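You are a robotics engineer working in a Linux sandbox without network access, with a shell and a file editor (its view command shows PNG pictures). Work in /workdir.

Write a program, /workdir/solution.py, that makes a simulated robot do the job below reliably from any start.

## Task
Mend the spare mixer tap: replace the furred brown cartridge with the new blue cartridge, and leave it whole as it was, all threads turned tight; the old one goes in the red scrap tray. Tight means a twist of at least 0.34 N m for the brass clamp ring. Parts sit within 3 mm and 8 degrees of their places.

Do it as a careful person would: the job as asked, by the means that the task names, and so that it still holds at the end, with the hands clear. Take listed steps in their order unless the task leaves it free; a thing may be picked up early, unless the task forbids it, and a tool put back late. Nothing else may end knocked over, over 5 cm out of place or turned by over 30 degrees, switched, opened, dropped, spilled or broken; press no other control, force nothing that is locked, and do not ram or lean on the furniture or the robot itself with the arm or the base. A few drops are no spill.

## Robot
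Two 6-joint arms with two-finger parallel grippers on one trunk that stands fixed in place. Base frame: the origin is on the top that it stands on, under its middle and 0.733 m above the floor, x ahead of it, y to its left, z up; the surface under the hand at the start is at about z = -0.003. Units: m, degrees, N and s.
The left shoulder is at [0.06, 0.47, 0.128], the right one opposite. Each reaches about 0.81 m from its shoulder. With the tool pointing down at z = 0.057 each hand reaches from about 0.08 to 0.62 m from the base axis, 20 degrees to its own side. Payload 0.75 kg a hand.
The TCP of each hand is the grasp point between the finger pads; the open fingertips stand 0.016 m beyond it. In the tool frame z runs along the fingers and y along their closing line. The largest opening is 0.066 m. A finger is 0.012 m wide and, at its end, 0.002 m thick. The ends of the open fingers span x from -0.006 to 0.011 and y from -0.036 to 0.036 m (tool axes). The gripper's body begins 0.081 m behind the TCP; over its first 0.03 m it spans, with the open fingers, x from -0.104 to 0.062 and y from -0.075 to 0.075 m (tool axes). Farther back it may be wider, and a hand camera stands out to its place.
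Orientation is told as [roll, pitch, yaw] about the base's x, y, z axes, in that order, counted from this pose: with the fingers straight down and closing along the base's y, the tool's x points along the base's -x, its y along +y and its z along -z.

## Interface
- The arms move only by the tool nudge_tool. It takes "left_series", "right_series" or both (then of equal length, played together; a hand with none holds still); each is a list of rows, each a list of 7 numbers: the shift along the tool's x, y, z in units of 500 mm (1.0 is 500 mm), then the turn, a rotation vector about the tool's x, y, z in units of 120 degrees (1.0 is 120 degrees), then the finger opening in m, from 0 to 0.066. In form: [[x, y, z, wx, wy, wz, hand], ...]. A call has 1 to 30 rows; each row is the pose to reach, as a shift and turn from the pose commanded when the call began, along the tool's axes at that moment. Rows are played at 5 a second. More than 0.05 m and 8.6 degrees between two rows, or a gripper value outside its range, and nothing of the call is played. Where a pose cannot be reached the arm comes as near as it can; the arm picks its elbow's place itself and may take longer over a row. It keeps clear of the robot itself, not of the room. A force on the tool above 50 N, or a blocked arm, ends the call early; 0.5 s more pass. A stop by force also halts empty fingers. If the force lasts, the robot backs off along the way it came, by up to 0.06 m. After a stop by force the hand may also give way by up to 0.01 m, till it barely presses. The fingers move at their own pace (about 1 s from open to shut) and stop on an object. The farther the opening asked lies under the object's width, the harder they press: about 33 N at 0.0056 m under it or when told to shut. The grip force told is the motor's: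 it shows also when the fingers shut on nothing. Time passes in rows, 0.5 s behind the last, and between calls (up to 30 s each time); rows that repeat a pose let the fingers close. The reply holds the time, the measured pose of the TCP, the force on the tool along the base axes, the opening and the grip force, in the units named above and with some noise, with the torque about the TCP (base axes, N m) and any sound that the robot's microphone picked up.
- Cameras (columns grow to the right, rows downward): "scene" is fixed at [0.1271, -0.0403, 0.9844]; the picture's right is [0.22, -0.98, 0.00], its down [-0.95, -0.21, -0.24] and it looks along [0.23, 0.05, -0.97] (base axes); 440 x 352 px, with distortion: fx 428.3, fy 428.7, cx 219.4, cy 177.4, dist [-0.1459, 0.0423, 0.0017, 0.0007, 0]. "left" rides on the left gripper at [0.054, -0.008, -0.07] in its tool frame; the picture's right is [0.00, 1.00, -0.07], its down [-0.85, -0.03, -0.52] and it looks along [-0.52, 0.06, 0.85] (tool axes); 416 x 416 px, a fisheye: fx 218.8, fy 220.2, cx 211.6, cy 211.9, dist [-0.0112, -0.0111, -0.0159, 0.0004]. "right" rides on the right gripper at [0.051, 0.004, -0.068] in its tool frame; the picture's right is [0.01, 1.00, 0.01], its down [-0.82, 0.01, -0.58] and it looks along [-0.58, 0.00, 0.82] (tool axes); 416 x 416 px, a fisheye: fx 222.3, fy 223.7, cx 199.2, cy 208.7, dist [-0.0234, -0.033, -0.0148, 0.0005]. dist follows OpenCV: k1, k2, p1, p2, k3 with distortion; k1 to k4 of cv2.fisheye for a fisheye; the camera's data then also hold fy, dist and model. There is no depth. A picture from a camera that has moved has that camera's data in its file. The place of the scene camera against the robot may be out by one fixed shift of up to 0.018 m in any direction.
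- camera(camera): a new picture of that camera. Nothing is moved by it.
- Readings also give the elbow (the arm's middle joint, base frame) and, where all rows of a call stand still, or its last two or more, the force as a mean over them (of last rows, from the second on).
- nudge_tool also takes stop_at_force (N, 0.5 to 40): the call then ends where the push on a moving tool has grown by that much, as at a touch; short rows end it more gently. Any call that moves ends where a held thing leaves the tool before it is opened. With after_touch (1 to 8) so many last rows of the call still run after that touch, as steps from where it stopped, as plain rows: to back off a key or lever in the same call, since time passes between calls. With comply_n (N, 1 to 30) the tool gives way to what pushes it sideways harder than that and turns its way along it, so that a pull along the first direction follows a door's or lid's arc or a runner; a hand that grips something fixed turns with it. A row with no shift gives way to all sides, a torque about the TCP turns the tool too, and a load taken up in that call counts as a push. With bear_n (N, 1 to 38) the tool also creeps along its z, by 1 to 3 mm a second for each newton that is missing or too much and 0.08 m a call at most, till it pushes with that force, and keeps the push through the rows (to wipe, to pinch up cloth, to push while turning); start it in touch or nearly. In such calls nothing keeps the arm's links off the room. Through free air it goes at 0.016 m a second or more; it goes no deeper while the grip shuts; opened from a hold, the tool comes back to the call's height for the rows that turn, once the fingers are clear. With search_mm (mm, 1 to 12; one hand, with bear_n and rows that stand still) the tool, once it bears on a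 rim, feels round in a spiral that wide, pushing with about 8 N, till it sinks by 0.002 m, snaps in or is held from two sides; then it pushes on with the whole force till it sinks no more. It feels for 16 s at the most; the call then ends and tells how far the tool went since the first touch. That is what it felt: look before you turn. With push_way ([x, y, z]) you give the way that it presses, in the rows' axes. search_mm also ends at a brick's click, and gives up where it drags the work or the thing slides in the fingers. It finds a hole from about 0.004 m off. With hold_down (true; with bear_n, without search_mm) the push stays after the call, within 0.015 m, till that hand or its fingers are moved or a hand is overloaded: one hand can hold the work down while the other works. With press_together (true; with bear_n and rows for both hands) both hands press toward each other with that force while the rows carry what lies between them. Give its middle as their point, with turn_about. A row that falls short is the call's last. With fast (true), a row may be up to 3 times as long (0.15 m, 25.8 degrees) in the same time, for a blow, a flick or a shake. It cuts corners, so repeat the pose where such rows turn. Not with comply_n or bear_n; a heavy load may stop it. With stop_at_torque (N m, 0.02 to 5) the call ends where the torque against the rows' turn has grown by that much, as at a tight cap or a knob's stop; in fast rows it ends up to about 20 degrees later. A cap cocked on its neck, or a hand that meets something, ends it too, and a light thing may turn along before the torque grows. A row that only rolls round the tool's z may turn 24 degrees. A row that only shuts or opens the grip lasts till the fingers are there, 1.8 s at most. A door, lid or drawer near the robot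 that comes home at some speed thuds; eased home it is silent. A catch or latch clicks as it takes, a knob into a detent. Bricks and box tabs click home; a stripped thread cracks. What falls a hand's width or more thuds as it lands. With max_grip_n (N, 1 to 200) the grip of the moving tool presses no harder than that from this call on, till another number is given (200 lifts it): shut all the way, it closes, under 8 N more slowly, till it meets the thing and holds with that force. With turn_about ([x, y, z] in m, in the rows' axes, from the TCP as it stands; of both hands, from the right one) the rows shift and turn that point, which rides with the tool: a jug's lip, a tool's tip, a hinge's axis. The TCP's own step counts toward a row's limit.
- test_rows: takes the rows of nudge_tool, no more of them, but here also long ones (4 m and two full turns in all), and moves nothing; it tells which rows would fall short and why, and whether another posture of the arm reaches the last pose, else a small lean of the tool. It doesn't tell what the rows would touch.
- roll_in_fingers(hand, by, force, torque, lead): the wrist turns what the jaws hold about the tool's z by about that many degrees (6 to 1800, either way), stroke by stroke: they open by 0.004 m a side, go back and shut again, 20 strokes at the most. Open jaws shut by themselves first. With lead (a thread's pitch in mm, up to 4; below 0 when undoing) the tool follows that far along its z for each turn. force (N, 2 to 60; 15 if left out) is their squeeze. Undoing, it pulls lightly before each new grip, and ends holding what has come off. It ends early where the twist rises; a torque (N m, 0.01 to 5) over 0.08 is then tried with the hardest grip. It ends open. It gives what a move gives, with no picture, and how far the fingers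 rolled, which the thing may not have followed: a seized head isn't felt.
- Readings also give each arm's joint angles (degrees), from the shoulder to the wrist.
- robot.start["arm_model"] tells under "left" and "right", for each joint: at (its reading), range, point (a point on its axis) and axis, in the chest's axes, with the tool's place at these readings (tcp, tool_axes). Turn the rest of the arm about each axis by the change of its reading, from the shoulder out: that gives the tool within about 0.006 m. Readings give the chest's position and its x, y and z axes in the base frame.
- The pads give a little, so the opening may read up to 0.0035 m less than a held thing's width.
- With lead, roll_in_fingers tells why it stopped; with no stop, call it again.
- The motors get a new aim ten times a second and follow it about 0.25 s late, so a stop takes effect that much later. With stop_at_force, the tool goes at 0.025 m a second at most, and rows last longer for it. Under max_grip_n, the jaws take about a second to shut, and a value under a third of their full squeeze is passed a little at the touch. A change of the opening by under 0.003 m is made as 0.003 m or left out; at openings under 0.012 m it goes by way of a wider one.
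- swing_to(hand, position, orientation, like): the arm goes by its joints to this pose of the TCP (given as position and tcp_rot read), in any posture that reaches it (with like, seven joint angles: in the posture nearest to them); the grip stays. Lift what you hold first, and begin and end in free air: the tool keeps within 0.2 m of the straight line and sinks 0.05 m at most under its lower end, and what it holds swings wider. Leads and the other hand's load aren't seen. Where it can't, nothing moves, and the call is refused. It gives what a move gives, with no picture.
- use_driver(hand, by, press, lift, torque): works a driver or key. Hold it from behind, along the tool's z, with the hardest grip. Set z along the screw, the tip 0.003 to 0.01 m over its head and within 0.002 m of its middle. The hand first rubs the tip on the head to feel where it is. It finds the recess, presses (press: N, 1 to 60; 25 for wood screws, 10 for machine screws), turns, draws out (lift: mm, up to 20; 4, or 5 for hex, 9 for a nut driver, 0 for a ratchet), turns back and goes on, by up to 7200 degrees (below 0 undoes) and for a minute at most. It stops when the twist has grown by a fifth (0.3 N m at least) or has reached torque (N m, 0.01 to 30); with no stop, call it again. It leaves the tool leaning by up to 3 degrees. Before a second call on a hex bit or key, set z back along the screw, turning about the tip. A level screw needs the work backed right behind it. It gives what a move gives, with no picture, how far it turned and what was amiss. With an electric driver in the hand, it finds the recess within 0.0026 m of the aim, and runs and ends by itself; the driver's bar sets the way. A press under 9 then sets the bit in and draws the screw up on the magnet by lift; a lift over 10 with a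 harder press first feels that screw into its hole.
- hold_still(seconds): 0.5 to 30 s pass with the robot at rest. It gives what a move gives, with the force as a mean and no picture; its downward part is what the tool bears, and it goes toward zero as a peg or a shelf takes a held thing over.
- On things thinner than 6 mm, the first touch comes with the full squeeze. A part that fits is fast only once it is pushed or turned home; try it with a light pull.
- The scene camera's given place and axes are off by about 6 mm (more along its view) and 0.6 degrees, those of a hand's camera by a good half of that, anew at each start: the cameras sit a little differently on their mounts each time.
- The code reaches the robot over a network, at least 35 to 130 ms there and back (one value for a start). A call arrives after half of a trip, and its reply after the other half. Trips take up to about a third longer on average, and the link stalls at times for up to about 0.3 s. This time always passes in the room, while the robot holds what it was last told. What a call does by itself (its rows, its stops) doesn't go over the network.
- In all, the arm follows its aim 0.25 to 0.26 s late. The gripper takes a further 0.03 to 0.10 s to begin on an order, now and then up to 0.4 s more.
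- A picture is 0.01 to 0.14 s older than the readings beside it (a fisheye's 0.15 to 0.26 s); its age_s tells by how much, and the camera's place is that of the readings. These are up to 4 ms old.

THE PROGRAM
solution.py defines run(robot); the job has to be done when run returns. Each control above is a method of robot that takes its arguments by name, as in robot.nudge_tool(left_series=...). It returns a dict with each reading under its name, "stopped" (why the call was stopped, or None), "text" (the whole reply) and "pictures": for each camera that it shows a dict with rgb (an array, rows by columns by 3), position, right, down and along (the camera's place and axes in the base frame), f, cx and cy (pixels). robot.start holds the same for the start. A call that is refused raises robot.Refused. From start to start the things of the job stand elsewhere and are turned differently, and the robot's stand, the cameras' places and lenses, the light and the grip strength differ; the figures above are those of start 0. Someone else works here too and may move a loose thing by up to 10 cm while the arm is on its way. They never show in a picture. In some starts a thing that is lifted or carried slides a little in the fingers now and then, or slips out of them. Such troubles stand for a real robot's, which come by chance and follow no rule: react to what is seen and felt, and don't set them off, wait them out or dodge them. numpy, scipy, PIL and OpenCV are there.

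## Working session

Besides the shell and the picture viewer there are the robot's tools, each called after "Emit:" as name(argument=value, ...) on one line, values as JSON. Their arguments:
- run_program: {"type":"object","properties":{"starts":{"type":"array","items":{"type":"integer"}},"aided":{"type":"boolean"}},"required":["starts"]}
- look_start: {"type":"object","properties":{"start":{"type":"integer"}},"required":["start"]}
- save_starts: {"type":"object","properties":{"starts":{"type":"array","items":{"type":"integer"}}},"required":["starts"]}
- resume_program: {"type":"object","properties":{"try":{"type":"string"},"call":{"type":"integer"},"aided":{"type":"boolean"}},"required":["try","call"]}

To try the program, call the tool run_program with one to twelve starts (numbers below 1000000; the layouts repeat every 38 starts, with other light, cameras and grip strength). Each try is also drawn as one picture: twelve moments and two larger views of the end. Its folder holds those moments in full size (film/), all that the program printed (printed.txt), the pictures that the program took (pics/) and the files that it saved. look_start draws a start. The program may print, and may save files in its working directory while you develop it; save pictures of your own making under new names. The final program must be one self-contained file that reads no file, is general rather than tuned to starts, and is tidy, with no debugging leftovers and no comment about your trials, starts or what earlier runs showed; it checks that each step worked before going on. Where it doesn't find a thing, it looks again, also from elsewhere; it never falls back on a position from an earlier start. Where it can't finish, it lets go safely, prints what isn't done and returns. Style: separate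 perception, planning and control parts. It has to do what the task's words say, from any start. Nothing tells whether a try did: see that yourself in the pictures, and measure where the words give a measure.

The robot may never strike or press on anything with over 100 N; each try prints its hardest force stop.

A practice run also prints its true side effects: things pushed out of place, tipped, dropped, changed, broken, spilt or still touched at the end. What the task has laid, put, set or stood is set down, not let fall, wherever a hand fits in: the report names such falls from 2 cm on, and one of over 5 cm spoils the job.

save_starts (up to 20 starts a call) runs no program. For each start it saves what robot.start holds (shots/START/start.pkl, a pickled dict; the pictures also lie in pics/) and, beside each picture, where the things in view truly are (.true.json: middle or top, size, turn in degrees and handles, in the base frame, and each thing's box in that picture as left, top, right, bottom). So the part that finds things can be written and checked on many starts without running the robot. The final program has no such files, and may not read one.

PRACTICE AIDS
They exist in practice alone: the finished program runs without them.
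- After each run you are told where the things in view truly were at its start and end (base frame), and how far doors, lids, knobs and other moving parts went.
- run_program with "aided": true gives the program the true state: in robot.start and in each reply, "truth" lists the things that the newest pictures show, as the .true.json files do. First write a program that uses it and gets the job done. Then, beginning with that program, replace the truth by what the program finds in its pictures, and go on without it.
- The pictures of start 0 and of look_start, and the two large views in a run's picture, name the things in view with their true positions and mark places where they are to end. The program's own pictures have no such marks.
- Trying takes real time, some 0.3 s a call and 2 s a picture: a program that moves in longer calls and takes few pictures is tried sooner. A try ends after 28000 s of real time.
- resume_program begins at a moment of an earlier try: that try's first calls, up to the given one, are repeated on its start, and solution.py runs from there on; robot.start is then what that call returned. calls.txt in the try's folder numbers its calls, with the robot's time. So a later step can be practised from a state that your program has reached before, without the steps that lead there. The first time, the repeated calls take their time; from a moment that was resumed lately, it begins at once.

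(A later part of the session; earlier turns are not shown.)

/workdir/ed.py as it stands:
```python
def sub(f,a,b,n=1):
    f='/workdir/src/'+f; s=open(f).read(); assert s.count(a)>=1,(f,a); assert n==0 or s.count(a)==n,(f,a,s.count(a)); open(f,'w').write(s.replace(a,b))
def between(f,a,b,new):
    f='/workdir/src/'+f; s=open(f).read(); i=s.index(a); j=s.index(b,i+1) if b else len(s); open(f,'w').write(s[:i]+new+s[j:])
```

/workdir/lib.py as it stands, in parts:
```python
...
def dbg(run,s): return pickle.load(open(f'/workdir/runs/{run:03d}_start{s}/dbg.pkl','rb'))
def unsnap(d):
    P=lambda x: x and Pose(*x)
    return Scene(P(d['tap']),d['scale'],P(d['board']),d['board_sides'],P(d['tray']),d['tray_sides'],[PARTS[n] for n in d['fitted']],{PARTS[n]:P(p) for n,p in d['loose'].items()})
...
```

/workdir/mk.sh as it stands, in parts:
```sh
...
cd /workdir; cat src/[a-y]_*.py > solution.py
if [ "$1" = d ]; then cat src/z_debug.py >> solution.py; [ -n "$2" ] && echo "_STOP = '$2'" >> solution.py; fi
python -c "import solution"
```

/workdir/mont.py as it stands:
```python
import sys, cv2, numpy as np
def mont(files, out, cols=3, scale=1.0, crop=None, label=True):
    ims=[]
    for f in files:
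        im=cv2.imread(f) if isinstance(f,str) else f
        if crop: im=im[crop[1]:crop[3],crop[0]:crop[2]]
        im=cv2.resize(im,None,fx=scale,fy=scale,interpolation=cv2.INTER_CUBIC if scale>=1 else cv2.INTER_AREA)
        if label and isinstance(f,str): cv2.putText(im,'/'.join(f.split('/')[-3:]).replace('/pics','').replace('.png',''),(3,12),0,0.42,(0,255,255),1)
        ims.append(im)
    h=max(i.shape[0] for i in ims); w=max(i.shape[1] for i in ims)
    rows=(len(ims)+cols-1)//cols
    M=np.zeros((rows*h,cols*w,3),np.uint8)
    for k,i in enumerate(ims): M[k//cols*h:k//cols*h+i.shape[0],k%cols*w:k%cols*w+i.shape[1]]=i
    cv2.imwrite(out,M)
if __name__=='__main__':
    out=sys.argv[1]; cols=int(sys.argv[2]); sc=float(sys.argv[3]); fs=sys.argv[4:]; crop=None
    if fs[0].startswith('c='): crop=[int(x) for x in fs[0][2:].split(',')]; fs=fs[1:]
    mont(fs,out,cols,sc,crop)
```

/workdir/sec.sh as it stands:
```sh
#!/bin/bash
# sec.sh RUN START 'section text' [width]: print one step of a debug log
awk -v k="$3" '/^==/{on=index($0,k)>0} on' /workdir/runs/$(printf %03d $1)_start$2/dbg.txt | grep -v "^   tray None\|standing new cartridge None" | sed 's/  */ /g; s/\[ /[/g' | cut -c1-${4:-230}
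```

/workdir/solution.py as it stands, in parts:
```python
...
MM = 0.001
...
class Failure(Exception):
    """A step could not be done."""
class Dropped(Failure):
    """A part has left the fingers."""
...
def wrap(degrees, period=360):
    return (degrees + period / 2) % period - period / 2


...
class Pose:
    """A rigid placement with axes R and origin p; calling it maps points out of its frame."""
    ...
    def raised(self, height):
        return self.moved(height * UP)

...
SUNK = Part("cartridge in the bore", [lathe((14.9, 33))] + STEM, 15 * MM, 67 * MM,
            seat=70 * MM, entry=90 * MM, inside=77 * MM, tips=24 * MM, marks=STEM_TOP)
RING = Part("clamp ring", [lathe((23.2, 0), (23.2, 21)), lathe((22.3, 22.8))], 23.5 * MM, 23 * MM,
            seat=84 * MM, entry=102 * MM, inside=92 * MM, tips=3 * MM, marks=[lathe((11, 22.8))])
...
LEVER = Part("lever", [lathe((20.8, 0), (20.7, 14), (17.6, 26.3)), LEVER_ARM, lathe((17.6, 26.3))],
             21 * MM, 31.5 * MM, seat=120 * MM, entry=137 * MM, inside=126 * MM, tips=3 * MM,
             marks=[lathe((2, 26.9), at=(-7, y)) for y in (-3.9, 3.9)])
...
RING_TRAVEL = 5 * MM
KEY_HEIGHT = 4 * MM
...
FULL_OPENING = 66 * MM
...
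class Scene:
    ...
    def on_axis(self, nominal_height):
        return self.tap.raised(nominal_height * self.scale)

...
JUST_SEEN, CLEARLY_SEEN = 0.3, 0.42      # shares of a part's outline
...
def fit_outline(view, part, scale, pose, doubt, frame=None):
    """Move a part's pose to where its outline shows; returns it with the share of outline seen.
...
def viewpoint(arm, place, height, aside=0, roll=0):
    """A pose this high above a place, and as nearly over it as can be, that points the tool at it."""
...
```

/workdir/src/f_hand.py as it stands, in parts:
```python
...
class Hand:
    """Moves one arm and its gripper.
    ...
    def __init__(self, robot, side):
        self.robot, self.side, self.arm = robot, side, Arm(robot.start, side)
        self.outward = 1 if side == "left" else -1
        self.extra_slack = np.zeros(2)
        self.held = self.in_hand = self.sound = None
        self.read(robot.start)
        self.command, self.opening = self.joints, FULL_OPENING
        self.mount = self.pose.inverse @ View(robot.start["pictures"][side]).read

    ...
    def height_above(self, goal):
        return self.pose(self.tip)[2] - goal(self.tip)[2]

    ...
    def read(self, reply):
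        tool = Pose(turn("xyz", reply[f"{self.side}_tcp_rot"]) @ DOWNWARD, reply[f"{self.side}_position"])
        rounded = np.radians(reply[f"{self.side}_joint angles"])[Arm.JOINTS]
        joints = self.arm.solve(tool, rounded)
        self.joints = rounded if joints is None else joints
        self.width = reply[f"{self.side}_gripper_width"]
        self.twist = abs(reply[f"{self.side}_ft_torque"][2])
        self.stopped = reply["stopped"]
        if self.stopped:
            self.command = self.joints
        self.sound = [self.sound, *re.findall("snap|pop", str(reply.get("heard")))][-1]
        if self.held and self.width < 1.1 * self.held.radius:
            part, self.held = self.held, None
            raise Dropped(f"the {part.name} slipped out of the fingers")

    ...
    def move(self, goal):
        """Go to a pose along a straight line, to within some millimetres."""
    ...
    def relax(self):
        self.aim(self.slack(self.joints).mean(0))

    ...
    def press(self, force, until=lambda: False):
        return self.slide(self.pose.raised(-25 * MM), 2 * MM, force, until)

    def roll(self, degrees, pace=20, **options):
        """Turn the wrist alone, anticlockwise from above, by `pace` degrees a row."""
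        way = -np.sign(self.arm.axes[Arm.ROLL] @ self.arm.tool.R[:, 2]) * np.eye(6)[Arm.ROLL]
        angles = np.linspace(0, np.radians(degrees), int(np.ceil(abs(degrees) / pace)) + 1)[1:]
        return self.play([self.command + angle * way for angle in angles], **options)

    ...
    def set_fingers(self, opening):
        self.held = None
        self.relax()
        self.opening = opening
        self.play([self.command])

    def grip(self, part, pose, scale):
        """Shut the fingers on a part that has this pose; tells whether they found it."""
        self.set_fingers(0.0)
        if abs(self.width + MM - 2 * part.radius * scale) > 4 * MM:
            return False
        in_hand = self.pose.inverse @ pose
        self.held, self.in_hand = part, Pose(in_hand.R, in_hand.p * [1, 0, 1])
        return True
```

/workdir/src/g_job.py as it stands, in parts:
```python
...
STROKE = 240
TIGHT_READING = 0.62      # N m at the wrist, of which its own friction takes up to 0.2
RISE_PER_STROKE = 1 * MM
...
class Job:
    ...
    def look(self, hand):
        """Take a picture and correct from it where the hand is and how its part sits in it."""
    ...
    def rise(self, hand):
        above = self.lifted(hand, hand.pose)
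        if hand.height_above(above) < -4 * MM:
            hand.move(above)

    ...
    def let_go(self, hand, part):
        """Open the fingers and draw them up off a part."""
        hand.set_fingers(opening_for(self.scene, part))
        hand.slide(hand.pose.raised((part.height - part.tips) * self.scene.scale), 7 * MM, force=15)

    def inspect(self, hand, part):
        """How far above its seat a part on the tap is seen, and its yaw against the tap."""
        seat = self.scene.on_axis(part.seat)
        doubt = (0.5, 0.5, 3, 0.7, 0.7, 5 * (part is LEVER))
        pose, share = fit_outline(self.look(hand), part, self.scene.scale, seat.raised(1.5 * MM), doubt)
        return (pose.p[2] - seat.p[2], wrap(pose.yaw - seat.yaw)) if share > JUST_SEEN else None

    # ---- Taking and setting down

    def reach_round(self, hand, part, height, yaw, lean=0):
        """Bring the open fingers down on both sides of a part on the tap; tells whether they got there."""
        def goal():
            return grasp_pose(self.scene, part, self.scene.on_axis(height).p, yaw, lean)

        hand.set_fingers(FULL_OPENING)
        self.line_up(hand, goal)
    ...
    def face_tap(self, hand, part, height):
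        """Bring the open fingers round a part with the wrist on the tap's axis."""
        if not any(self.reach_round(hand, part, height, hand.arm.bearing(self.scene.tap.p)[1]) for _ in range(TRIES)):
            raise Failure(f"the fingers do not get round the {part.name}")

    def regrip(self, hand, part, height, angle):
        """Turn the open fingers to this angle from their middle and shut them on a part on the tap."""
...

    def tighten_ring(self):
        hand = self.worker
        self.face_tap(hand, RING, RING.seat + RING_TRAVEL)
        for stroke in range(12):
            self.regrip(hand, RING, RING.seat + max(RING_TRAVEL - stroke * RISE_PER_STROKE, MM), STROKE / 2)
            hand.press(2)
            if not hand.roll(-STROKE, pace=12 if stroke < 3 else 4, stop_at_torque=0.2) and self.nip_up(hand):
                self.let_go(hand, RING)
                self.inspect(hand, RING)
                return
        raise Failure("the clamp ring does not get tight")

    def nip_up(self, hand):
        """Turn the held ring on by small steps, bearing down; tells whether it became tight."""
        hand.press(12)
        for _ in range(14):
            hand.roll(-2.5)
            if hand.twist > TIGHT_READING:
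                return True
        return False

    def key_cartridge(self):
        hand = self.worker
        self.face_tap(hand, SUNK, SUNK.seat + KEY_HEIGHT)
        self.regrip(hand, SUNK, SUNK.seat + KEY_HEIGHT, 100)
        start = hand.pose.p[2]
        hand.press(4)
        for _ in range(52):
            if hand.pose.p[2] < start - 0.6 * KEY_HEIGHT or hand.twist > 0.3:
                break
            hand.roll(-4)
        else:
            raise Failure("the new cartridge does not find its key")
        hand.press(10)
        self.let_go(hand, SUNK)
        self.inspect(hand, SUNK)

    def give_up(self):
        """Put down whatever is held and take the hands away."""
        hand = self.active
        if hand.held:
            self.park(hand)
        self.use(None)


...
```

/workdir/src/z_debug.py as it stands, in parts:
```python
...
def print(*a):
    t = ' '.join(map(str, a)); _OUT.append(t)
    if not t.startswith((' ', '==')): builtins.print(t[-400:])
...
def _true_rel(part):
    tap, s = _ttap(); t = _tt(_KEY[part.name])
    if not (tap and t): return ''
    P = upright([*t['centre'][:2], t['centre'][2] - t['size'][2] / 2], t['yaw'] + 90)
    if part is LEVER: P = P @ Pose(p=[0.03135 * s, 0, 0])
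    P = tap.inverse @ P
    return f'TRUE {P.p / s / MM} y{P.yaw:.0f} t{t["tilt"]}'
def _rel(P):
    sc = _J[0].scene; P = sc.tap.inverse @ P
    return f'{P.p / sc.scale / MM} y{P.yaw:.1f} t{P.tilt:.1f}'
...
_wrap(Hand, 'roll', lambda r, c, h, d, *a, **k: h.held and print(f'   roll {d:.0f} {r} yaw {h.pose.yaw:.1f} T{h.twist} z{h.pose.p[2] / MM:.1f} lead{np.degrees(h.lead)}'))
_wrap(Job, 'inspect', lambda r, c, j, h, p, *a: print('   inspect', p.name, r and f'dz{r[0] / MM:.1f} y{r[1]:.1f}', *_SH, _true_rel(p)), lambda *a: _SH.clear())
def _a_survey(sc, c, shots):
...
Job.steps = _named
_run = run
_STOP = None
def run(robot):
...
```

```bash
cd /workdir && python - <<'E'
from ed import *
sub('f_hand.py','''        if self.held and self.width < 1.1 * self.held.radius:''','''        if self.held and (self.width < self.grip_width - 4 * MM or "left the tool" in str(self.stopped)):''')
sub('f_hand.py','''        self.held, self.in_hand = part, Pose(in_hand.R, in_hand.p * [1, 0, 1])''','''        self.held, self.in_hand, self.grip_width = part, Pose(in_hand.R, in_hand.p * [1, 0, 1]), self.width''')
sub('f_hand.py','self.held = self.in_hand = self.sound = None','self.held = self.in_hand = self.grip_width = self.sound = None')
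between('g_job.py','    def inspect(self','    # ---- Taking','''    def inspect(self, hand, part):
        """The pose in which a part on the tap is seen, counted from its seat, or None."""
        scene = self.scene
        seat, twist = scene.on_axis(part.seat), {LEVER: 5, SUNK: 25}.get(part, 0)
        pose, share = fit_outline(self.look(hand), part, scene.scale, seat.raised(2 * MM), (0.5, 0.5, 3, 0.7, 0.7, twist))
        return seat.inverse @ pose if share > JUST_SEEN else None

''')
between('g_job.py','    def tighten_ring(self','    def give_up','''    def tighten_ring(self):
        hand, force = self.worker, 5
        self.face_tap(hand, RING, RING.seat + RING_TRAVEL)
        for stroke in range(12):
            self.regrip(hand, RING, RING.seat + max(RING_TRAVEL - stroke * RISE_PER_STROKE, 2 * MM), STROKE / 2)
            before = self.scene.tap.yaw
            if stroke == 0:
                hand.press(2)
            if not hand.roll(-STROKE, pace=12 if stroke < 3 else 4, stop_at_torque=0.2):
                if self.nip_up(hand, force):
                    self.let_go(hand, RING)
                    self.inspect(hand, RING)
                    return
                self.look(hand)
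                if self.scene.tap.yaw < before - 3:
                    force += 10
        raise Failure("the clamp ring does not get tight")

    def nip_up(self, hand, force):
        """Turn the held ring on by small steps, bearing down; tells whether it became tight."""
        hand.press(force)
        twists = []
        while len(twists) < 10 and max(twists, default=0) < FIRM_TWIST:
            hand.roll(-1.5)
            twists.append(hand.twist)
        return max(twists) >= FIRM_TWIST or sorted(twists)[-3] >= ENOUGH_TWIST

    def is_keyed(self, hand):
        seen = self.inspect(hand, SUNK)
        return seen and seen.p[2] < 0.6 * KEY_HEIGHT and abs(wrap(seen.yaw, 90)) < 7

    def key_cartridge(self):
        """Turn the new cartridge under light pressure till it drops onto its key."""
        hand = self.worker
        self.face_tap(hand, SUNK, SUNK.seat + KEY_HEIGHT)
        for way in (-1, 1, -1, 1, -1):
            if self.is_keyed(hand):
                return self.let_go(hand, SUNK)
            self.regrip(hand, SUNK, SUNK.seat + KEY_HEIGHT, -105 * way)
            start = hand.pose
            hand.press(3)
            for _ in range(70):
                hand.roll(3 * way)
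                if hand.height_above(start) < -0.6 * KEY_HEIGHT or hand.twist > 0.4:
                    break
            hand.relax()
            hand.press(8)
            hand.set_fingers(FULL_OPENING)
        raise Failure("the new cartridge does not find its key")

''')
sub('g_job.py','''TIGHT_READING = 0.62      # N m at the wrist, of which its own friction takes up to 0.2''','''FIRM_TWIST, ENOUGH_TWIST = 0.62, 0.5      # N m at the wrist, of which its own friction takes about 0.1''')
sub('z_debug.py',"f'dz{r[0] / MM:.1f} y{r[1]:.1f}'","f'dz{r.p[2] / MM:.1f} y{r.yaw:.1f}'")
sub('z_debug.py',"_run = run\n","""def _halt(j):
    h = j.active; h.held = None; h.set_fingers(FULL_OPENING); j.rise(h)
    for a in (0.05, -0.05): h.move(viewpoint(h.arm, j.scene.tap.p + [0, 0.05 * h.outward, 0], 0.24, a)); j.look(h)
    r = h.robot.r.camera(camera='scene'); _T.update({t['name']: t for t in r.get('truth') or [] if 'centre' in t})
_read = Hand.read
def _rd(h, rep):
    part = getattr(h, 'held', None)
    try: _read(h, rep)
    except Dropped:
        where = _rel(h.part_pose)
        if _HALT: _halt(_J[0])
        print('DROP', part.name, 'at', where, _true_rel(part) if _HALT else '')
        raise SystemExit if _HALT else Dropped(part.name + ' dropped')
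Hand.read = _rd
_HALT = False
_run = run
""")
E
./mk.sh d; echo "_HALT = True" >> solution.py
```

```text
(no output)
```

Emit:
run_program(starts=[1,2,3,4,5,6,7,8,9,10], aided=true)

```text
start 1: the program ran to its end; ended at 1215 s after 1255 calls; force stops 0; side effects: none; picture: runs/029_start1/film.png
truly, at the start (base frame, m): new blue cartridge middle [0.302, 0.168, 0.035], turned -95.0 degrees; chrome cover middle [0.364, -0.015, 0.098], turned -96.0 degrees; tap lever middle [0.332, -0.012, 0.138], turned -96.0 degrees; red scrap tray top [0.405, -0.226, 0.006], turned -165.0 degrees; spare mixer tap middle [0.334, -0.012, 0.047], turned -96.0 degrees; mixer work board middle [0.33, -0.006, -0.003], turned -86.0 degrees; red scrap tray middle [0.405, -0.226, 0.012], turned -165.0 degrees; mixer tap leaflet middle [0.62, 0.064, 0.125], turned -85.0 degrees
truly, at the end (base frame, m): new blue cartridge middle [0.364, -0.014, 0.106], turned 89.0 degrees; brass clamp ring middle [0.364, -0.014, 0.098], turned -143.0 degrees; chrome cover middle [0.364, -0.014, 0.098], turned -96.0 degrees; tap lever middle [0.333, -0.011, 0.138], turned -96.0 degrees; furred brown cartridge middle [0.404, -0.225, 0.039], turned -55.0 degrees; red scrap tray top [0.406, -0.226, 0.006], turned -165.0 degrees; blue pyjama top middle [0.359, 0.556, 0.029], its own corners (two of the hem, then the upper outer ends) [[0.369, 0.478, -0.002], [0.356, 0.549, -0.002], [0.453, 0.613, -0.002], [0.286, 0.496, -0.002]], the middle of its top edge [0.375, 0.642, 0.002], 21% lying open; red scrap tray middle [0.406, -0.226, 0.012], turned -165.0 degrees; pyjama basket middle [0.368, 0.554, 0.037], turned 4.0 degrees; spare mixer tap middle [0.334, -0.011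, 0.047], turned -96.0 degrees
The cartridge is replaced and the tap is whole again.
END calls 1255 pics 88 t 1215.1

start 2: the program ran to its end; ended at 461 s after 404 calls; force stops 2, the hardest at 50 N; side effects: tap old is still touched; tap old does not stay where it was left; picture: runs/029_start2/film.png
truly, at the start (base frame, m): new blue cartridge middle [0.305, 0.251, 0.038], turned 81.0 degrees; chrome cover middle [0.327, 0.063, 0.102], turned -89.0 degrees; tap lever middle [0.295, 0.062, 0.144], turned -89.0 degrees; red scrap tray top [0.329, -0.144, 0.008], turned 82.0 degrees; spare mixer tap middle [0.296, 0.062, 0.05], turned -89.0 degrees; mixer work board middle [0.288, 0.07, -0.001], turned -99.0 degrees; mixer tap leaflet middle [0.572, -0.003, 0.129], turned -98.0 degrees; red scrap tray middle [0.329, -0.144, 0.015], turned 82.0 degrees
truly, at the end (base frame, m): new blue cartridge middle [0.305, 0.251, 0.038], turned 81.0 degrees; brass clamp ring middle [0.23, 0.289, 0.016], turned 162.0 degrees; chrome cover middle [0.379, 0.209, 0.022], turned -90.0 degrees; tap lever middle [0.194, 0.201, 0.02], turned -90.0 degrees; furred brown cartridge middle [0.329, 0.063, 0.122], turned -89.0 degrees; red scrap tray top [0.329, -0.144, 0.008], turned 82.0 degrees; spare mixer tap middle [0.298, 0.063, 0.05], turned -89.0 degrees; mixer work board middle [0.288, 0.07, -0.001], turned -99.0 degrees; red scrap tray middle [0.329, -0.144, 0.015], turned 82.0 degrees; mixer tap leaflet middle [0.572, -0.003, 0.129], turned -98.0 degrees; blue pyjama top middle [0.44, 0.612, 0.031], its own corners (two of the hem, then the upper outer ends) [[0.433, 0.533, 0.001], [0.435, 0.605, 0.001], [0.545, 0.646, 0.0], [0.356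, 0.569, 0.0]], the middle of its top edge [0.475, 0.692, 0.004], 21% lying open; pyjama basket middle [0.449, 0.607, 0.04], turned -9.0 degrees
Stopped because the right arm was stopped. Not done: put the old cartridge in the tray, put in the new cartridge, turn the new cartridge onto its key, put on the clamp ring, tighten the clamp ring, put on the cover, put on the lever, take the hands away.
er(hand, place @ hand.in_hand.inverse)
    ~~~~~~~~~~~~^^^^^^^^^^^^^^^^^^^^^^^^^^^^^^^^^^^^
  File "solution.py", line 1226, in go_over
    self.rise(hand)
    ~~~~~~~~~^^^^^^
  File "solution.py", line 1222, in rise
    hand.move(above)
    ~~~~~~~~~^^^^^^^
  File "solution.py", line 1042, in move
    raise Failure(f"the {self.side} arm was stopped")
<run_path>.Failure: the right arm was stopped

END calls 404 pics 38 t 460.5

start 3: the program ran to its end; ended at 641 s after 610 calls; force stops 0; side effects: none; picture: runs/029_start3/film.png
truly, at the start (base frame, m): new blue cartridge middle [0.438, 0.096, 0.037], turned -170.0 degrees; chrome cover middle [0.374, -0.015, 0.098], turned -97.0 degrees; tap lever middle [0.343, -0.011, 0.138], turned -97.0 degrees; red scrap tray top [0.429, -0.218, 0.008], turned 91.0 degrees; spare mixer tap middle [0.345, -0.011, 0.048], turned -97.0 degrees; red scrap tray middle [0.429, -0.218, 0.015], turned 91.0 degrees; mixer work board middle [0.337, 0.011, -0.001], turned -85.0 degrees; mixer tap leaflet middle [0.631, 0.063, 0.125], turned -86.0 degrees
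truly, at the end (base frame, m): new blue cartridge middle [0.438, 0.096, 0.037], turned -170.0 degrees; brass clamp ring middle [0.23, -0.226, 0.015], turned 105.0 degrees; chrome cover middle [0.319, -0.24, 0.021], turned -89.0 degrees; tap lever middle [0.287, -0.146, 0.019], turned -90.0 degrees; furred brown cartridge middle [0.393, -0.022, 0.108], turned -100.0 degrees; red scrap tray top [0.429, -0.218, 0.008], turned 91.0 degrees; blue pyjama top middle [0.363, 0.573, 0.03], its own corners (two of the hem, then the upper outer ends) [[0.374, 0.494, 0.0], [0.36, 0.566, 0.0], [0.457, 0.63, 0.0], [0.291, 0.512, 0.0]], the middle of its top edge [0.379, 0.659, 0.004], 21% lying open; red scrap tray middle [0.429, -0.218, 0.015], turned 91.0 degrees; pyjama basket middle [0.373, 0.571, 0.04], turned 5.0 degrees; spare mixer tap middle [0.363, -0.017, 0.048], turned -99.0 degrees
Stopped because the old cartridge could not be brought to its place. Not done: put the old cartridge in the tray, put in the new cartridge, turn the new cartridge onto its key, put on the clamp ring, tighten the clamp ring, put on the cover, put on the lever, take the hands away.
END calls 610 pics 47 t 641.2

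start 4: the program ran to its end; ended at 144 s after 90 calls; force stops 0; side effects: none; picture: runs/029_start4/film.png
truly, at the start (base frame, m): new blue cartridge middle [0.447, 0.139, 0.042], turned 73.0 degrees; chrome cover middle [0.312, -0.012, 0.109], turned -115.0 degrees; tap lever middle [0.281, 0.003, 0.153], turned -115.0 degrees; red scrap tray top [0.279, -0.259, 0.009], turned 84.0 degrees; spare mixer tap middle [0.283, 0.002, 0.054], turned -115.0 degrees; mixer work board middle [0.27, -0.021, 0.002], turned -104.0 degrees; red scrap tray middle [0.279, -0.259, 0.016], turned 84.0 degrees; mixer tap leaflet middle [0.558, -0.064, 0.132], turned -101.0 degrees
truly, at the end (base frame, m): new blue cartridge middle [0.447, 0.139, 0.042], turned 73.0 degrees; chrome cover middle [0.312, -0.012, 0.109], turned -116.0 degrees; tap lever middle [0.302, 0.157, 0.023], turned -72.0 degrees; furred brown cartridge middle [0.313, -0.012, 0.118], turned -116.0 degrees; red scrap tray top [0.279, -0.259, 0.009], turned 84.0 degrees; spare mixer tap middle [0.283, 0.002, 0.054], turned -116.0 degrees; mixer tap leaflet middle [0.558, -0.064, 0.132], turned -101.0 degrees; mixer work board middle [0.27, -0.021, 0.002], turned -104.0 degrees; red scrap tray middle [0.279, -0.259, 0.016], turned 84.0 degrees; blue pyjama top middle [0.472, 0.504, 0.033], its own corners (two of the hem, then the upper outer ends) [[0.458, 0.426, 0.003], [0.467, 0.498, 0.003], [0.58, 0.528, 0.002], [0.385, 0.469, 0.002]], the middle of its top edge [0.515, 0.58, 0.006], 21% lying open; pyjama basket middle [0.481, 0.499, 0.038], turned -14.0 degrees
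DROP lever at [  0.6  -1.  150.8] y0.2 t3.6 TRUE [-54.7 158.4  -0. ] y44 t0
END calls 89 pics 15 t 143.7

start 5: the program ran to its end; ended at 1137 s after 1055 calls; force stops 0; side effects: none; picture: runs/029_start5/film.png
truly, at the start (base frame, m): new blue cartridge middle [0.386, 0.253, 0.042], turned -17.0 degrees; chrome cover middle [0.32, 0.059, 0.107], turned -89.0 degrees; tap lever middle [0.287, 0.058, 0.149], turned -89.0 degrees; red scrap tray top [0.356, -0.174, 0.01], turned -97.0 degrees; spare mixer tap middle [0.288, 0.058, 0.054], turned -89.0 degrees; mixer work board middle [0.28, 0.039, 0.002], turned -88.0 degrees; red scrap tray middle [0.356, -0.174, 0.018], turned -97.0 degrees; mixer tap leaflet middle [0.582, 0.058, 0.127], turned -87.0 degrees
truly, at the end (base frame, m): chrome cover middle [0.321, 0.063, 0.107], turned -93.0 degrees; tap lever middle [0.288, 0.06, 0.149], turned -86.0 degrees; furred brown cartridge middle [0.351, -0.173, 0.046], turned -75.0 degrees; red scrap tray top [0.356, -0.175, 0.01], turned -97.0 degrees; red scrap tray middle [0.356, -0.175, 0.018], turned -97.0 degrees; blue pyjama top middle [0.334, 0.599, 0.033], its own corners (two of the hem, then the upper outer ends) [[0.341, 0.52, 0.002], [0.33, 0.592, 0.002], [0.431, 0.651, 0.002], [0.259, 0.542, 0.002]], the middle of its top edge [0.354, 0.684, 0.006], 21% lying open; pyjama basket middle [0.343, 0.596, 0.04], turned 2.0 degrees; spare mixer tap middle [0.289, 0.061, 0.054], turned -87.0 degrees; mixer work board middle [0.281, 0.038, 0.002], turned -88.0 degrees
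The cartridge is replaced and the tap is whole again.
END calls 1055 pics 85 t 1137.4

start 6: the program ran to its end; ended at 1643 s after 1916 calls; force stops 1, the hardest at 50 N; side effects: tap cartridge is still touched; picture: runs/029_start6/film.png
truly, at the start (base frame, m): new blue cartridge middle [0.443, 0.14, 0.037], turned -10.0 degrees; chrome cover middle [0.335, 0.003, 0.104], turned -93.0 degrees; tap lever middle [0.301, 0.004, 0.147], turned -93.0 degrees; red scrap tray top [0.373, -0.23, 0.004], turned 115.0 degrees; spare mixer tap middle [0.303, 0.004, 0.049], turned -93.0 degrees; mixer work board middle [0.306, -0.008, -0.004], turned -90.0 degrees; red scrap tray middle [0.373, -0.23, 0.011], turned 115.0 degrees; mixer tap leaflet middle [0.581, -0.019, 0.116], turned -89.0 degrees
truly, at the end (base frame, m): new blue cartridge middle [0.327, 0.006, 0.133], turned 78.0 degrees; brass clamp ring middle [0.211, 0.185, 0.013], turned -26.0 degrees; chrome cover middle [0.31, 0.225, 0.02], turned -90.0 degrees; tap lever middle [0.318, 0.147, 0.018], turned -91.0 degrees; furred brown cartridge middle [0.368, -0.23, 0.041], turned -52.0 degrees; red scrap tray top [0.37, -0.229, 0.004], turned 115.0 degrees; spare mixer tap middle [0.296, 0.007, 0.049], turned -93.0 degrees; mixer work board middle [0.303, -0.007, -0.004], turned -90.0 degrees; mixer tap leaflet middle [0.581, -0.019, 0.116], turned -89.0 degrees; red scrap tray middle [0.37, -0.229, 0.011], turned 115.0 degrees
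Stopped because the new cartridge could not be brought to its place. Not done: put in the new cartridge, turn the new cartridge onto its key, put on the clamp ring, tighten the clamp ring, put on the cover, put on the lever, take the hands away.
ver(hand, place @ hand.in_hand.inverse)
    ~~~~~~~~~~~~^^^^^^^^^^^^^^^^^^^^^^^^^^^^^^^^^^^^
  File "solution.py", line 1226, in go_over
    self.rise(hand)
    ~~~~~~~~~^^^^^^
  File "solution.py", line 1222, in rise
    hand.move(above)
    ~~~~~~~~~^^^^^^^
  File "solution.py", line 1042, in move
    raise Failure(f"the {self.side} arm was stopped")
<run_path>.Failure: the left arm was stopped

END calls 1916 pics 102 t 1642.8

start 7: the program ran to its end; ended at 1335 s after 1337 calls; force stops 0; side effects: none; picture: runs/029_start7/film.png
truly, at the start (base frame, m): new blue cartridge middle [0.324, 0.188, 0.039], turned -117.0 degrees; chrome cover middle [0.369, 0.012, 0.1], turned -79.0 degrees; tap lever middle [0.339, 0.006, 0.14], turned -79.0 degrees; red scrap tray top [0.422, -0.178, 0.01], turned 87.0 degrees; spare mixer tap middle [0.34, 0.007, 0.05], turned -79.0 degrees; mixer work board middle [0.336, 0.021, 0.002], turned -85.0 degrees; red scrap tray middle [0.422, -0.178, 0.017], turned 87.0 degrees; mixer tap leaflet middle [0.606, 0.071, 0.129], turned -83.0 degrees
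truly, at the end (base frame, m): chrome cover middle [0.371, 0.019, 0.1], turned -107.0 degrees; tap lever middle [0.34, 0.012, 0.14], turned -78.0 degrees; furred brown cartridge middle [0.423, -0.179, 0.043], turned -80.0 degrees; red scrap tray top [0.423, -0.178, 0.01], turned 87.0 degrees; blue pyjama top middle [0.353, 0.584, 0.034], its own corners (two of the hem, then the upper outer ends) [[0.365, 0.505, 0.003], [0.35, 0.576, 0.003], [0.447, 0.642, 0.003], [0.282, 0.522, 0.003]], the middle of its top edge [0.368, 0.67, 0.007], 21% lying open; pyjama basket middle [0.363, 0.581, 0.043], turned 5.0 degrees; red scrap tray middle [0.423, -0.178, 0.017], turned 87.0 degrees; spare mixer tap middle [0.342, 0.013, 0.05], turned -78.0 degrees
The cartridge is replaced and the tap is whole again.
END calls 1337 pics 98 t 1334.9

start 8: the program ran to its end; ended at 416 s after 346 calls; force stops 0; side effects: none; picture: runs/029_start8/film.png
truly, at the start (base frame, m): new blue cartridge middle [0.399, 0.103, 0.037], turned 75.0 degrees; chrome cover middle [0.289, -0.048, 0.102], turned -111.0 degrees; tap lever middle [0.259, -0.037, 0.144], turned -111.0 degrees; red scrap tray top [0.267, -0.282, 0.006], turned 63.0 degrees; spare mixer tap middle [0.26, -0.037, 0.049], turned -111.0 degrees; mixer tap leaflet middle [0.52, -0.119, 0.135], turned -105.0 degrees; mixer work board middle [0.259, -0.051, -0.002], turned -105.0 degrees; red scrap tray middle [0.267, -0.282, 0.013], turned 63.0 degrees
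truly, at the end (base frame, m): new blue cartridge middle [0.399, 0.103, 0.037], turned 75.0 degrees; brass clamp ring middle [0.289, -0.049, 0.106], turned 169.0 degrees; chrome cover middle [0.153, -0.242, 0.021], turned -36.0 degrees; tap lever middle [0.166, -0.172, 0.019], turned -90.0 degrees; furred brown cartridge middle [0.289, -0.049, 0.111], turned -106.0 degrees; red scrap tray top [0.266, -0.282, 0.006], turned 63.0 degrees; spare mixer tap middle [0.26, -0.038, 0.049], turned -111.0 degrees; mixer tap leaflet middle [0.52, -0.119, 0.135], turned -105.0 degrees; mixer work board middle [0.259, -0.051, -0.002], turned -105.0 degrees; red scrap tray middle [0.266, -0.282, 0.013], turned 63.0 degrees; blue pyjama top middle [0.469, 0.471, 0.029], its own corners (two of the hem, then the upper outer ends) [[0.453, 0.393, -0.001], [0.464, 0.465, -0.001], [0.577, 0.493, -0.001], [0.381, 0.437, -0.001]], the middle of its top edge [0.513, 0.546, 0.003], 21% lying open; pyjama basket middle [0.477, 0.465, 0.034], turned -15.0 degrees
DROP clamp ring at [  2.6   0.7 121.7] y-120.5 t2.5 TRUE [-0.6  0.1 87.8] y-80 t0
END calls 345 pics 34 t 415.5

start 9: the program ran to its end; ended at 1134 s after 1248 calls; force stops 2, the hardest at 50 N; side effects: tap cartridge is still touched; picture: runs/029_start9/film.png
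truly, at the start (base frame, m): new blue cartridge middle [0.43, 0.238, 0.034], turned 172.0 degrees; chrome cover middle [0.318, 0.02, 0.1], turned -105.0 degrees; tap lever middle [0.286, 0.028, 0.141], turned -105.0 degrees; red scrap tray top [0.375, -0.163, 0.004], turned -80.0 degrees; spare mixer tap middle [0.287, 0.028, 0.046], turned -105.0 degrees; red scrap tray middle [0.375, -0.163, 0.011], turned -80.0 degrees; mixer work board middle [0.289, 0.05, -0.005], turned -88.0 degrees; mixer tap leaflet middle [0.582, 0.017, 0.119], turned -84.0 degrees
truly, at the end (base frame, m): new blue cartridge middle [0.314, 0.019, 0.123], turned 66.0 degrees; brass clamp ring middle [0.261, 0.24, 0.011], turned -15.0 degrees; chrome cover middle [0.348, 0.247, 0.018], turned -91.0 degrees; tap lever middle [0.275, 0.167, 0.016], turned -90.0 degrees; furred brown cartridge middle [0.37, -0.153, 0.039], turned -47.0 degrees; red scrap tray top [0.373, -0.163, 0.004], turned -80.0 degrees; spare mixer tap middle [0.285, 0.029, 0.046], turned -104.0 degrees; mixer work board middle [0.287, 0.05, -0.005], turned -88.0 degrees; red scrap tray middle [0.373, -0.163, 0.011], turned -80.0 degrees; mixer tap leaflet middle [0.582, 0.017, 0.119], turned -84.0 degrees
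Stopped because the left arm was stopped. Not done: put in the new cartridge, turn the new cartridge onto its key, put on the clamp ring, tighten the clamp ring, put on the cover, put on the lever, take the hands away.
ver(hand, place @ hand.in_hand.inverse)
    ~~~~~~~~~~~~^^^^^^^^^^^^^^^^^^^^^^^^^^^^^^^^^^^^
  File "solution.py", line 1226, in go_over
    self.rise(hand)
    ~~~~~~~~~^^^^^^
  File "solution.py", line 1222, in rise
    hand.move(above)
    ~~~~~~~~~^^^^^^^
  File "solution.py", line 1042, in move
    raise Failure(f"the {self.side} arm was stopped")
<run_path>.Failure: the left arm was stopped

END calls 1248 pics 75 t 1133.5

start 10: the program ran to its end; ended at 880 s after 933 calls; force stops 0; side effects: tap body was pushed out of place; tap cartridge is still touched; picture: runs/029_start10/film.png
truly, at the start (base frame, m): new blue cartridge middle [0.287, 0.196, 0.042], turned -64.0 degrees; chrome cover middle [0.356, -0.021, 0.107], turned -88.0 degrees; tap lever middle [0.323, -0.022, 0.148], turned -88.0 degrees; red scrap tray top [0.411, -0.227, 0.011], turned 97.0 degrees; spare mixer tap middle [0.324, -0.022, 0.054], turned -88.0 degrees; mixer work board middle [0.323, -0.004, 0.003], turned -83.0 degrees; red scrap tray middle [0.411, -0.227, 0.018], turned 97.0 degrees; mixer tap leaflet middle [0.601, 0.078, 0.141], turned -85.0 degrees
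truly, at the end (base frame, m): new blue cartridge middle [0.263, 0.337, 0.256], turned -92.0 degrees; brass clamp ring middle [0.209, 0.099, 0.019], turned 42.0 degrees; chrome cover middle [0.302, -0.25, 0.026], turned -81.0 degrees; tap lever middle [0.242, -0.16, 0.024], turned -90.0 degrees; furred brown cartridge middle [0.41, -0.224, 0.046], turned -57.0 degrees; red scrap tray top [0.411, -0.227, 0.011], turned 97.0 degrees; spare mixer tap middle [0.284, 0.255, 0.054], turned -89.0 degrees; blue pyjama top middle [0.327, 0.559, 0.035], its own corners (two of the hem, then the upper outer ends) [[0.341, 0.481, 0.004], [0.324, 0.552, 0.004], [0.419, 0.62, 0.004], [0.257, 0.495, 0.004]], the middle of its top edge [0.34, 0.645, 0.008], 21% lying open; pyjama basket middle [0.336, 0.557, 0.04], turned 7.0 degrees; red scrap tray middle [0.411, -0.227, 0.018], turned 97.0 degrees; mixer work board middle [0.323, -0.004, 0.003], turned -83.0 degrees
Stopped because row 1 steps farther than a row can; nothing moved. Not done: put in the new cartridge, turn the new cartridge onto its key, put on the clamp ring, tighten the clamp ring, put on the cover, put on the lever, take the hands away.
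END calls 932 pics 66 t 879.6
```

```bash
cd /workdir && f() { ./sec.sh 29 $1 "$2" 260 | grep -v "tray \|standing\|settle" | sed 's/ d\[[^]]*\]\[[^]]*\]//; s/ \[[0-9 ]*\]\/\[[0-9 ]*\]//g; s/ xs\[[^]]*\]//' | awk '/grip/{on=1} on' | head -$3; echo; }; f 2 'old cartridge' 4; f 3 'old cartridge' 3; f 6 'put in the new' 9; f 9 'put in the new' 8; f 10 'put in the new' 7
```

```text
 grip old cartridge True w29.5 ratio 0.954 [8.3 0. 41.8] TRUE [-0.2 -0.5 69.4] y-0 t0
 !! call 403 t=459.2 stopped (right hand): the force on the tool passed its limit at 50 N (the readings are from after the stop); the commanded pose is now the measured one
Stopped because the right arm was stopped. Not done: put the old cartridge in the tray, put in the new cartridge, turn the new cartridge onto its key, put on the clamp ring, tighten the clamp ring, put on the cover, put on the lever, take the hands away.
 !! call 404 t=460.5 stopped in row 3 (right hand): the force on the tool passed its limit at 50 N (the readings are from after the stop); the commanded pose is now the measured one

 grip old cartridge False w36.2 ratio 1.221 [1.6 -0.1 21.5] TRUE [-0.5 -0.4 69.8] y-0 t0
 slide c442 True n6 r0.55 to 133 dev1.8 el-0.6: 104.5/-2.6 108.5/-3.0 116.9/-2.9 121.8/-3.3 132.0/-3.1 F[5.7, 8.0, -2.7]
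 look#38 c448 r tap[0.1 -0.3]-0.2 

 grip new cartridge True w30.9 ratio 0.953 [1.5 0. 38.2] TRUE [92.5 132.4 0. ] y83 t0
 look#46 c520 l tap[0.5 -0.1]-0.1 held 0.50 d[1.1 0.2 0.4] | [1. 1.4 116. ] y-8.9 t3.6 TRUE [0.2 3.4 115.6] y170 t4
 slide c528 True n6 r0.54 to 98 dev1.7 el0.3: 111.8/-0.4 106.0/-0.6 104.1/-0.2 100.1/-0.3 97.8/-0.3 F[1.1, 0.2, 4.4]
 look#47 c530 l tap[0.3 0.1]0.0 held 0.50 d[0. -0.2 0.2] | [-0. 0. 97.5] y-7.8 t1.7 TRUE [-1.5 0.6 98.1] y170 t2
 slide c539 False n9 r0.54 to 65 dev1.1 el1.4: 95.7/-0.5 94.6/-0.3 91.4/-0.5 90.4/-0.3 88.6/-0.1 85.1/-0.3 85.1/-0.1 81.9/-0.0 81.6/0.3 F[4.0, -4.2, 10.7]
 slide c542 False n3 r0.54 to 98 dev1.0 el0.0: 81.7/-3.0 81.7/-3.4 81.7/-3.8 F[10.3, -15.6, -7.8]
 look#48 c544 l tap[0.1 0. ]-0.1 held 0.46 d[-2.1 0. -1. ] | [1.6 0.6 82.8] y-8.2 t3.6 TRUE [-1.5 0.6 82.3] y170 t1
 slide c563 False n4 r0.54 to 65 dev1.2 el0.3: 82.3/-0.4 82.3/-0.1 82.3/0.1 82.1/0.4 F[-1.8, 11.0, 3.5]
 slide c566 False n3 r0.54 to 98 dev1.4 el-0.0: 82.3/-3.0 82.3/-3.4 82.3/-3.8 F[13.6, -15.7, -9.7]

 grip new cartridge True w30.0 ratio 0.957 [1.6 -0. 35.8] TRUE [52.3 226.6 -0. ] y-84 t0
 look#46 c541 l tap[-0.1 -0.4]0.2 held 0.52 d[0.7 -0. 4.2] | [4.1 2.3 107.9] y172.4 t4.3 TRUE [2.3 4.2 109.1] y171 t5
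 look#47 c545 l tap[0.1 0.1]0.0 held 0.53 d[-0. -0.1 0. ] | [0. 1. 116.1] y170.9 t4.5 TRUE [-2.4 3. 116.7] y171 t5
 slide c553 True n5 r0.52 to 98 dev2.1 el0.4: 114.6/-0.1 110.3/0.0 105.6/-0.0 99.1/-0.3 97.3/-0.4 F[-6.1, 11.5, -0.8]
 look#48 c555 l tap[0.1 0. ]0.1 held 0.52 d[0. 0.2 -0.3] | [-1.8 1.1 97.3] y170.9 t2.3 TRUE [-3.1 1.8 97.6] y171 t3
 slide c569 False n11 r0.52 to 65 dev2.4 el0.1: 93.2/-0.3 92.5/-0.3 91.7/-0.0 88.5/-0.3 86.4/-0.2 86.0/-0.2 82.7/-0.2 81.7/-0.2 81.7/0.0 81.6/0.3 F[-3.7, 7.4, 6.9]
 slide c572 False n3 r0.52 to 98 dev0.3 el0.0: 81.8/-3.0 81.8/-3.4 81.9/-3.8 F[9.2, -15.9, -7.7]
 look#49 c574 l tap[0. -0.1]-0.0 held 0.47 d[-2. 0.1 -1. ] | [1.8 0.6 83.1] y171.7 t4.3 TRUE [-0.8 0.4 83.2] y171 t2

 grip new cartridge True w29.7 ratio 0.956 [3.8 0. 37.3] TRUE [-58.6 211.6 -0.5] y24 t0
 look#49 c581 l tap[-0.8 -2.9]-0.2 held 0.51 d[0.8 -0.2 5.1] | [4.1 8.9 108.2] y25.7 t4.4 TRUE [2. 9.5 108.6] y27 t4
 look#50 c585 l tap[-0.2 -0.3]-0.2 held 0.52 d[0.1 0.2 -0. ] | [-0.7 0.5 116.2] y25.9 t4.1 TRUE [-3.2 0. 116.3] y27 t4
 slide c588 True n3 r0.57 to 98 dev1.8 el1.7: 111.7/-0.3 103.5/-0.3 98.4/-0.2 F[-8.1, 12.6, -2.0]
 look#51 c590 l tap[0.1 -0.1]0.0 held 0.52 d[0. -0.4 0.3] | [-1.4 0.6 98. ] y27.4 t2.7 TRUE [-3.2 0. 99. ] y27 t3
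 slide c611 False n7 r0.57 to 65 dev1.8 el1.4: 91.0/-0.3 87.2/-0.3 82.7/-0.1 80.7/0.1 80.8/0.2 80.7/0.3 80.7/0.5 F[-3.4, 7.1, 8.7]
 slide c614 False n3 r0.57 to 98 dev1.8 el-0.1: 80.8/-3.0 80.9/-3.4 81.1/-3.7 F[18.3, -29.0, 1.8]
```

```bash
cd /workdir && cat > t11.py <<'E'
from lib import *
import sys
for run,s in [(29,k) for k in (1,2,5,6,7,9,10)]+[(28,0),(28,22),(28,24)]:
    d=dbg(run,s); sc=unsnap([e for e in d['log'] if e.get('scene')][-1]['scene'])
    C=[c for c in d['calls'] if c['held']=='old cartridge']
    print(s,*[f"{(c['tip'][2]-sc.level)/sc.scale/MM:.0f}/{-np.degrees(c['c']-c['q'])[1]:.1f}" for c in C[:22] if (c['tip'][2]-sc.level)/sc.scale<0.092 and c['n']<C[0]['n']+22])
d=dbg(29,2)
for c in [c for c in d['calls'] if c['held']=='old cartridge']: print(c['n'],np.round(c['tip']/MM,1),np.round(np.degrees(c['c']-c['q']),1),c['F'],c['T'],c['w'])
E
python t11.py
```

```text
1 72/3.1 73/3.3 74/3.6 76/3.7 86/2.9 90/2.7 33/0.1 33/0.1 29/0.2 26/0.1
2 70/2.6 70/2.8 70/3.0 70/3.2 71/3.4 71/3.5 71/3.8 71/4.0 71/4.2 71/4.5 74/4.9 76/5.0 80/-0.0 81/-0.0
5 70/2.8 70/3.1 70/3.2 70/3.5 70/3.8 70/4.3 73/4.4 74/4.9 75/5.1 80/5.5 32/0.3 32/0.3 28/0.2 25/0.2
6 70/2.7 70/3.0 70/3.2 70/3.5 70/3.8 71/4.0 71/4.4 75/4.6 75/4.8 75/5.0 76/5.4 80/5.6 84/5.8 86/6.1
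7 70/2.8 70/2.8 70/2.7 70/3.0 70/3.2 70/3.4 70/3.6 70/3.9 70/4.2 72/4.4 72/4.8 76/5.1 77/5.3 80/5.6 81/5.8 32/0.3
9 70/2.7 70/2.9 70/3.2 70/3.5 71/3.7 71/3.9 71/4.2 72/4.5 72/4.8 73/5.1 73/5.3 76/5.6 80/6.0 85/6.0 88/6.4
10 70/3.0 70/3.2 70/3.5 70/3.7 70/4.1 73/4.3 73/4.5 74/4.7 75/5.0 76/5.3 76/5.6 79/5.8 80/6.2
0 71/3.2 71/3.4 71/3.6 77/3.2 78/3.2 79/3.3 85/2.9 86/3.1 89/3.1 89/3.3 35/0.0
22 70/2.7 70/2.9 71/3.2 71/3.3 71/3.5 71/3.7 72/3.9 73/4.1 74/4.5 77/4.7 81/4.8 33/0.1 33/0.2
24 70/2.8 70/3.0 70/3.3 70/3.7 70/3.8 70/4.1 71/4.2 72/4.5 72/4.7 72/4.8 72/5.3 72/5.3 73/5.5 75/5.9 78/6.1 80/6.5
391 [329.8  65.6  73.7] [-0.1 -2.6 -0.8 -0.2  0.2  0.1] [13.6, 33.9, 6.3] [-0.54, 0.3, -0.1] 0.0295
392 [329.9  65.5  73.8] [-0.  -2.8 -0.4 -0.2  0.2  0.1] [-1.3, -3.2, -8.7] [0.51, -0.08, 0.06] 0.0295
393 [328.8  63.   74.3] [-0.  -3.  -0.2 -0.2 -0.5  0.1] [-0.1, -0.2, -10.0] [-0.3, 0.05, -0.06] 0.0295
394 [328.9  63.1  74.3] [ 0.  -3.2 -0.6 -0.2 -0.9  0.1] [-1.5, -1.0, -8.4] [-0.34, 0.02, -0.04] 0.0295
395 [329.   63.6  74.4] [ 0.  -3.4 -0.7 -0.3 -1.1  0.1] [-0.5, 0.1, -7.0] [-0.52, 0.2, -0.06] 0.0295
396 [329.9  65.1  74.8] [ 0.1 -3.5 -0.9 -0.3 -0.7  0.1] [7.2, 17.4, -6.2] [-0.56, 0.26, -0.03] 0.0295
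397 [330.2  65.5  74.9] [ 0.1 -3.8 -0.7 -0.3 -0.7  0.2] [7.1, 14.3, -7.7] [-0.29, 0.25, -0.01] 0.0295
398 [330.3  65.6  74.9] [ 0.1 -4.  -1.2 -0.2 -0.5  0.1] [5.0, 10.3, -10.7] [-0.41, 0.3, -0.02] 0.0295
399 [330.3  65.6  74.9] [ 0.1 -4.2 -1.1 -0.1 -0.4  0.1] [-7.0, -17.8, -21.2] [0.27, 0.0, 0.04] 0.0295
400 [330.3  65.6  74.9] [ 0.1 -4.5 -1.2 -0.  -0.3  0.2] [7.0, 13.8, -12.4] [-0.44, 0.11, -0.05] 0.0295
401 [330.4  65.8  78.4] [ 0.1 -4.9 -0.3 -0.  -1.   0.1] [-5.6, -14.5, -22.9] [0.23, -0.17, 0.03] 0.0295
402 [330.7  66.7  80.4] [ 0.1 -5.  -1.6  0.  -0.7  0. ] [-3.0, -9.3, -22.0] [-0.02, 0.01, 0.06] 0.0295
403 [331.1  67.3  84. ] [0. 0. 0. 0. 0. 0.] [-14.0, -31.1, -14.0] [0.46, -0.15, 0.09] 0.0295
404 [330.9  66.6  84.9] [0. 0. 0. 0. 0. 0.] [-13.8, -32.8, -13.1] [0.45, -0.13, 0.05] 0.0295
```

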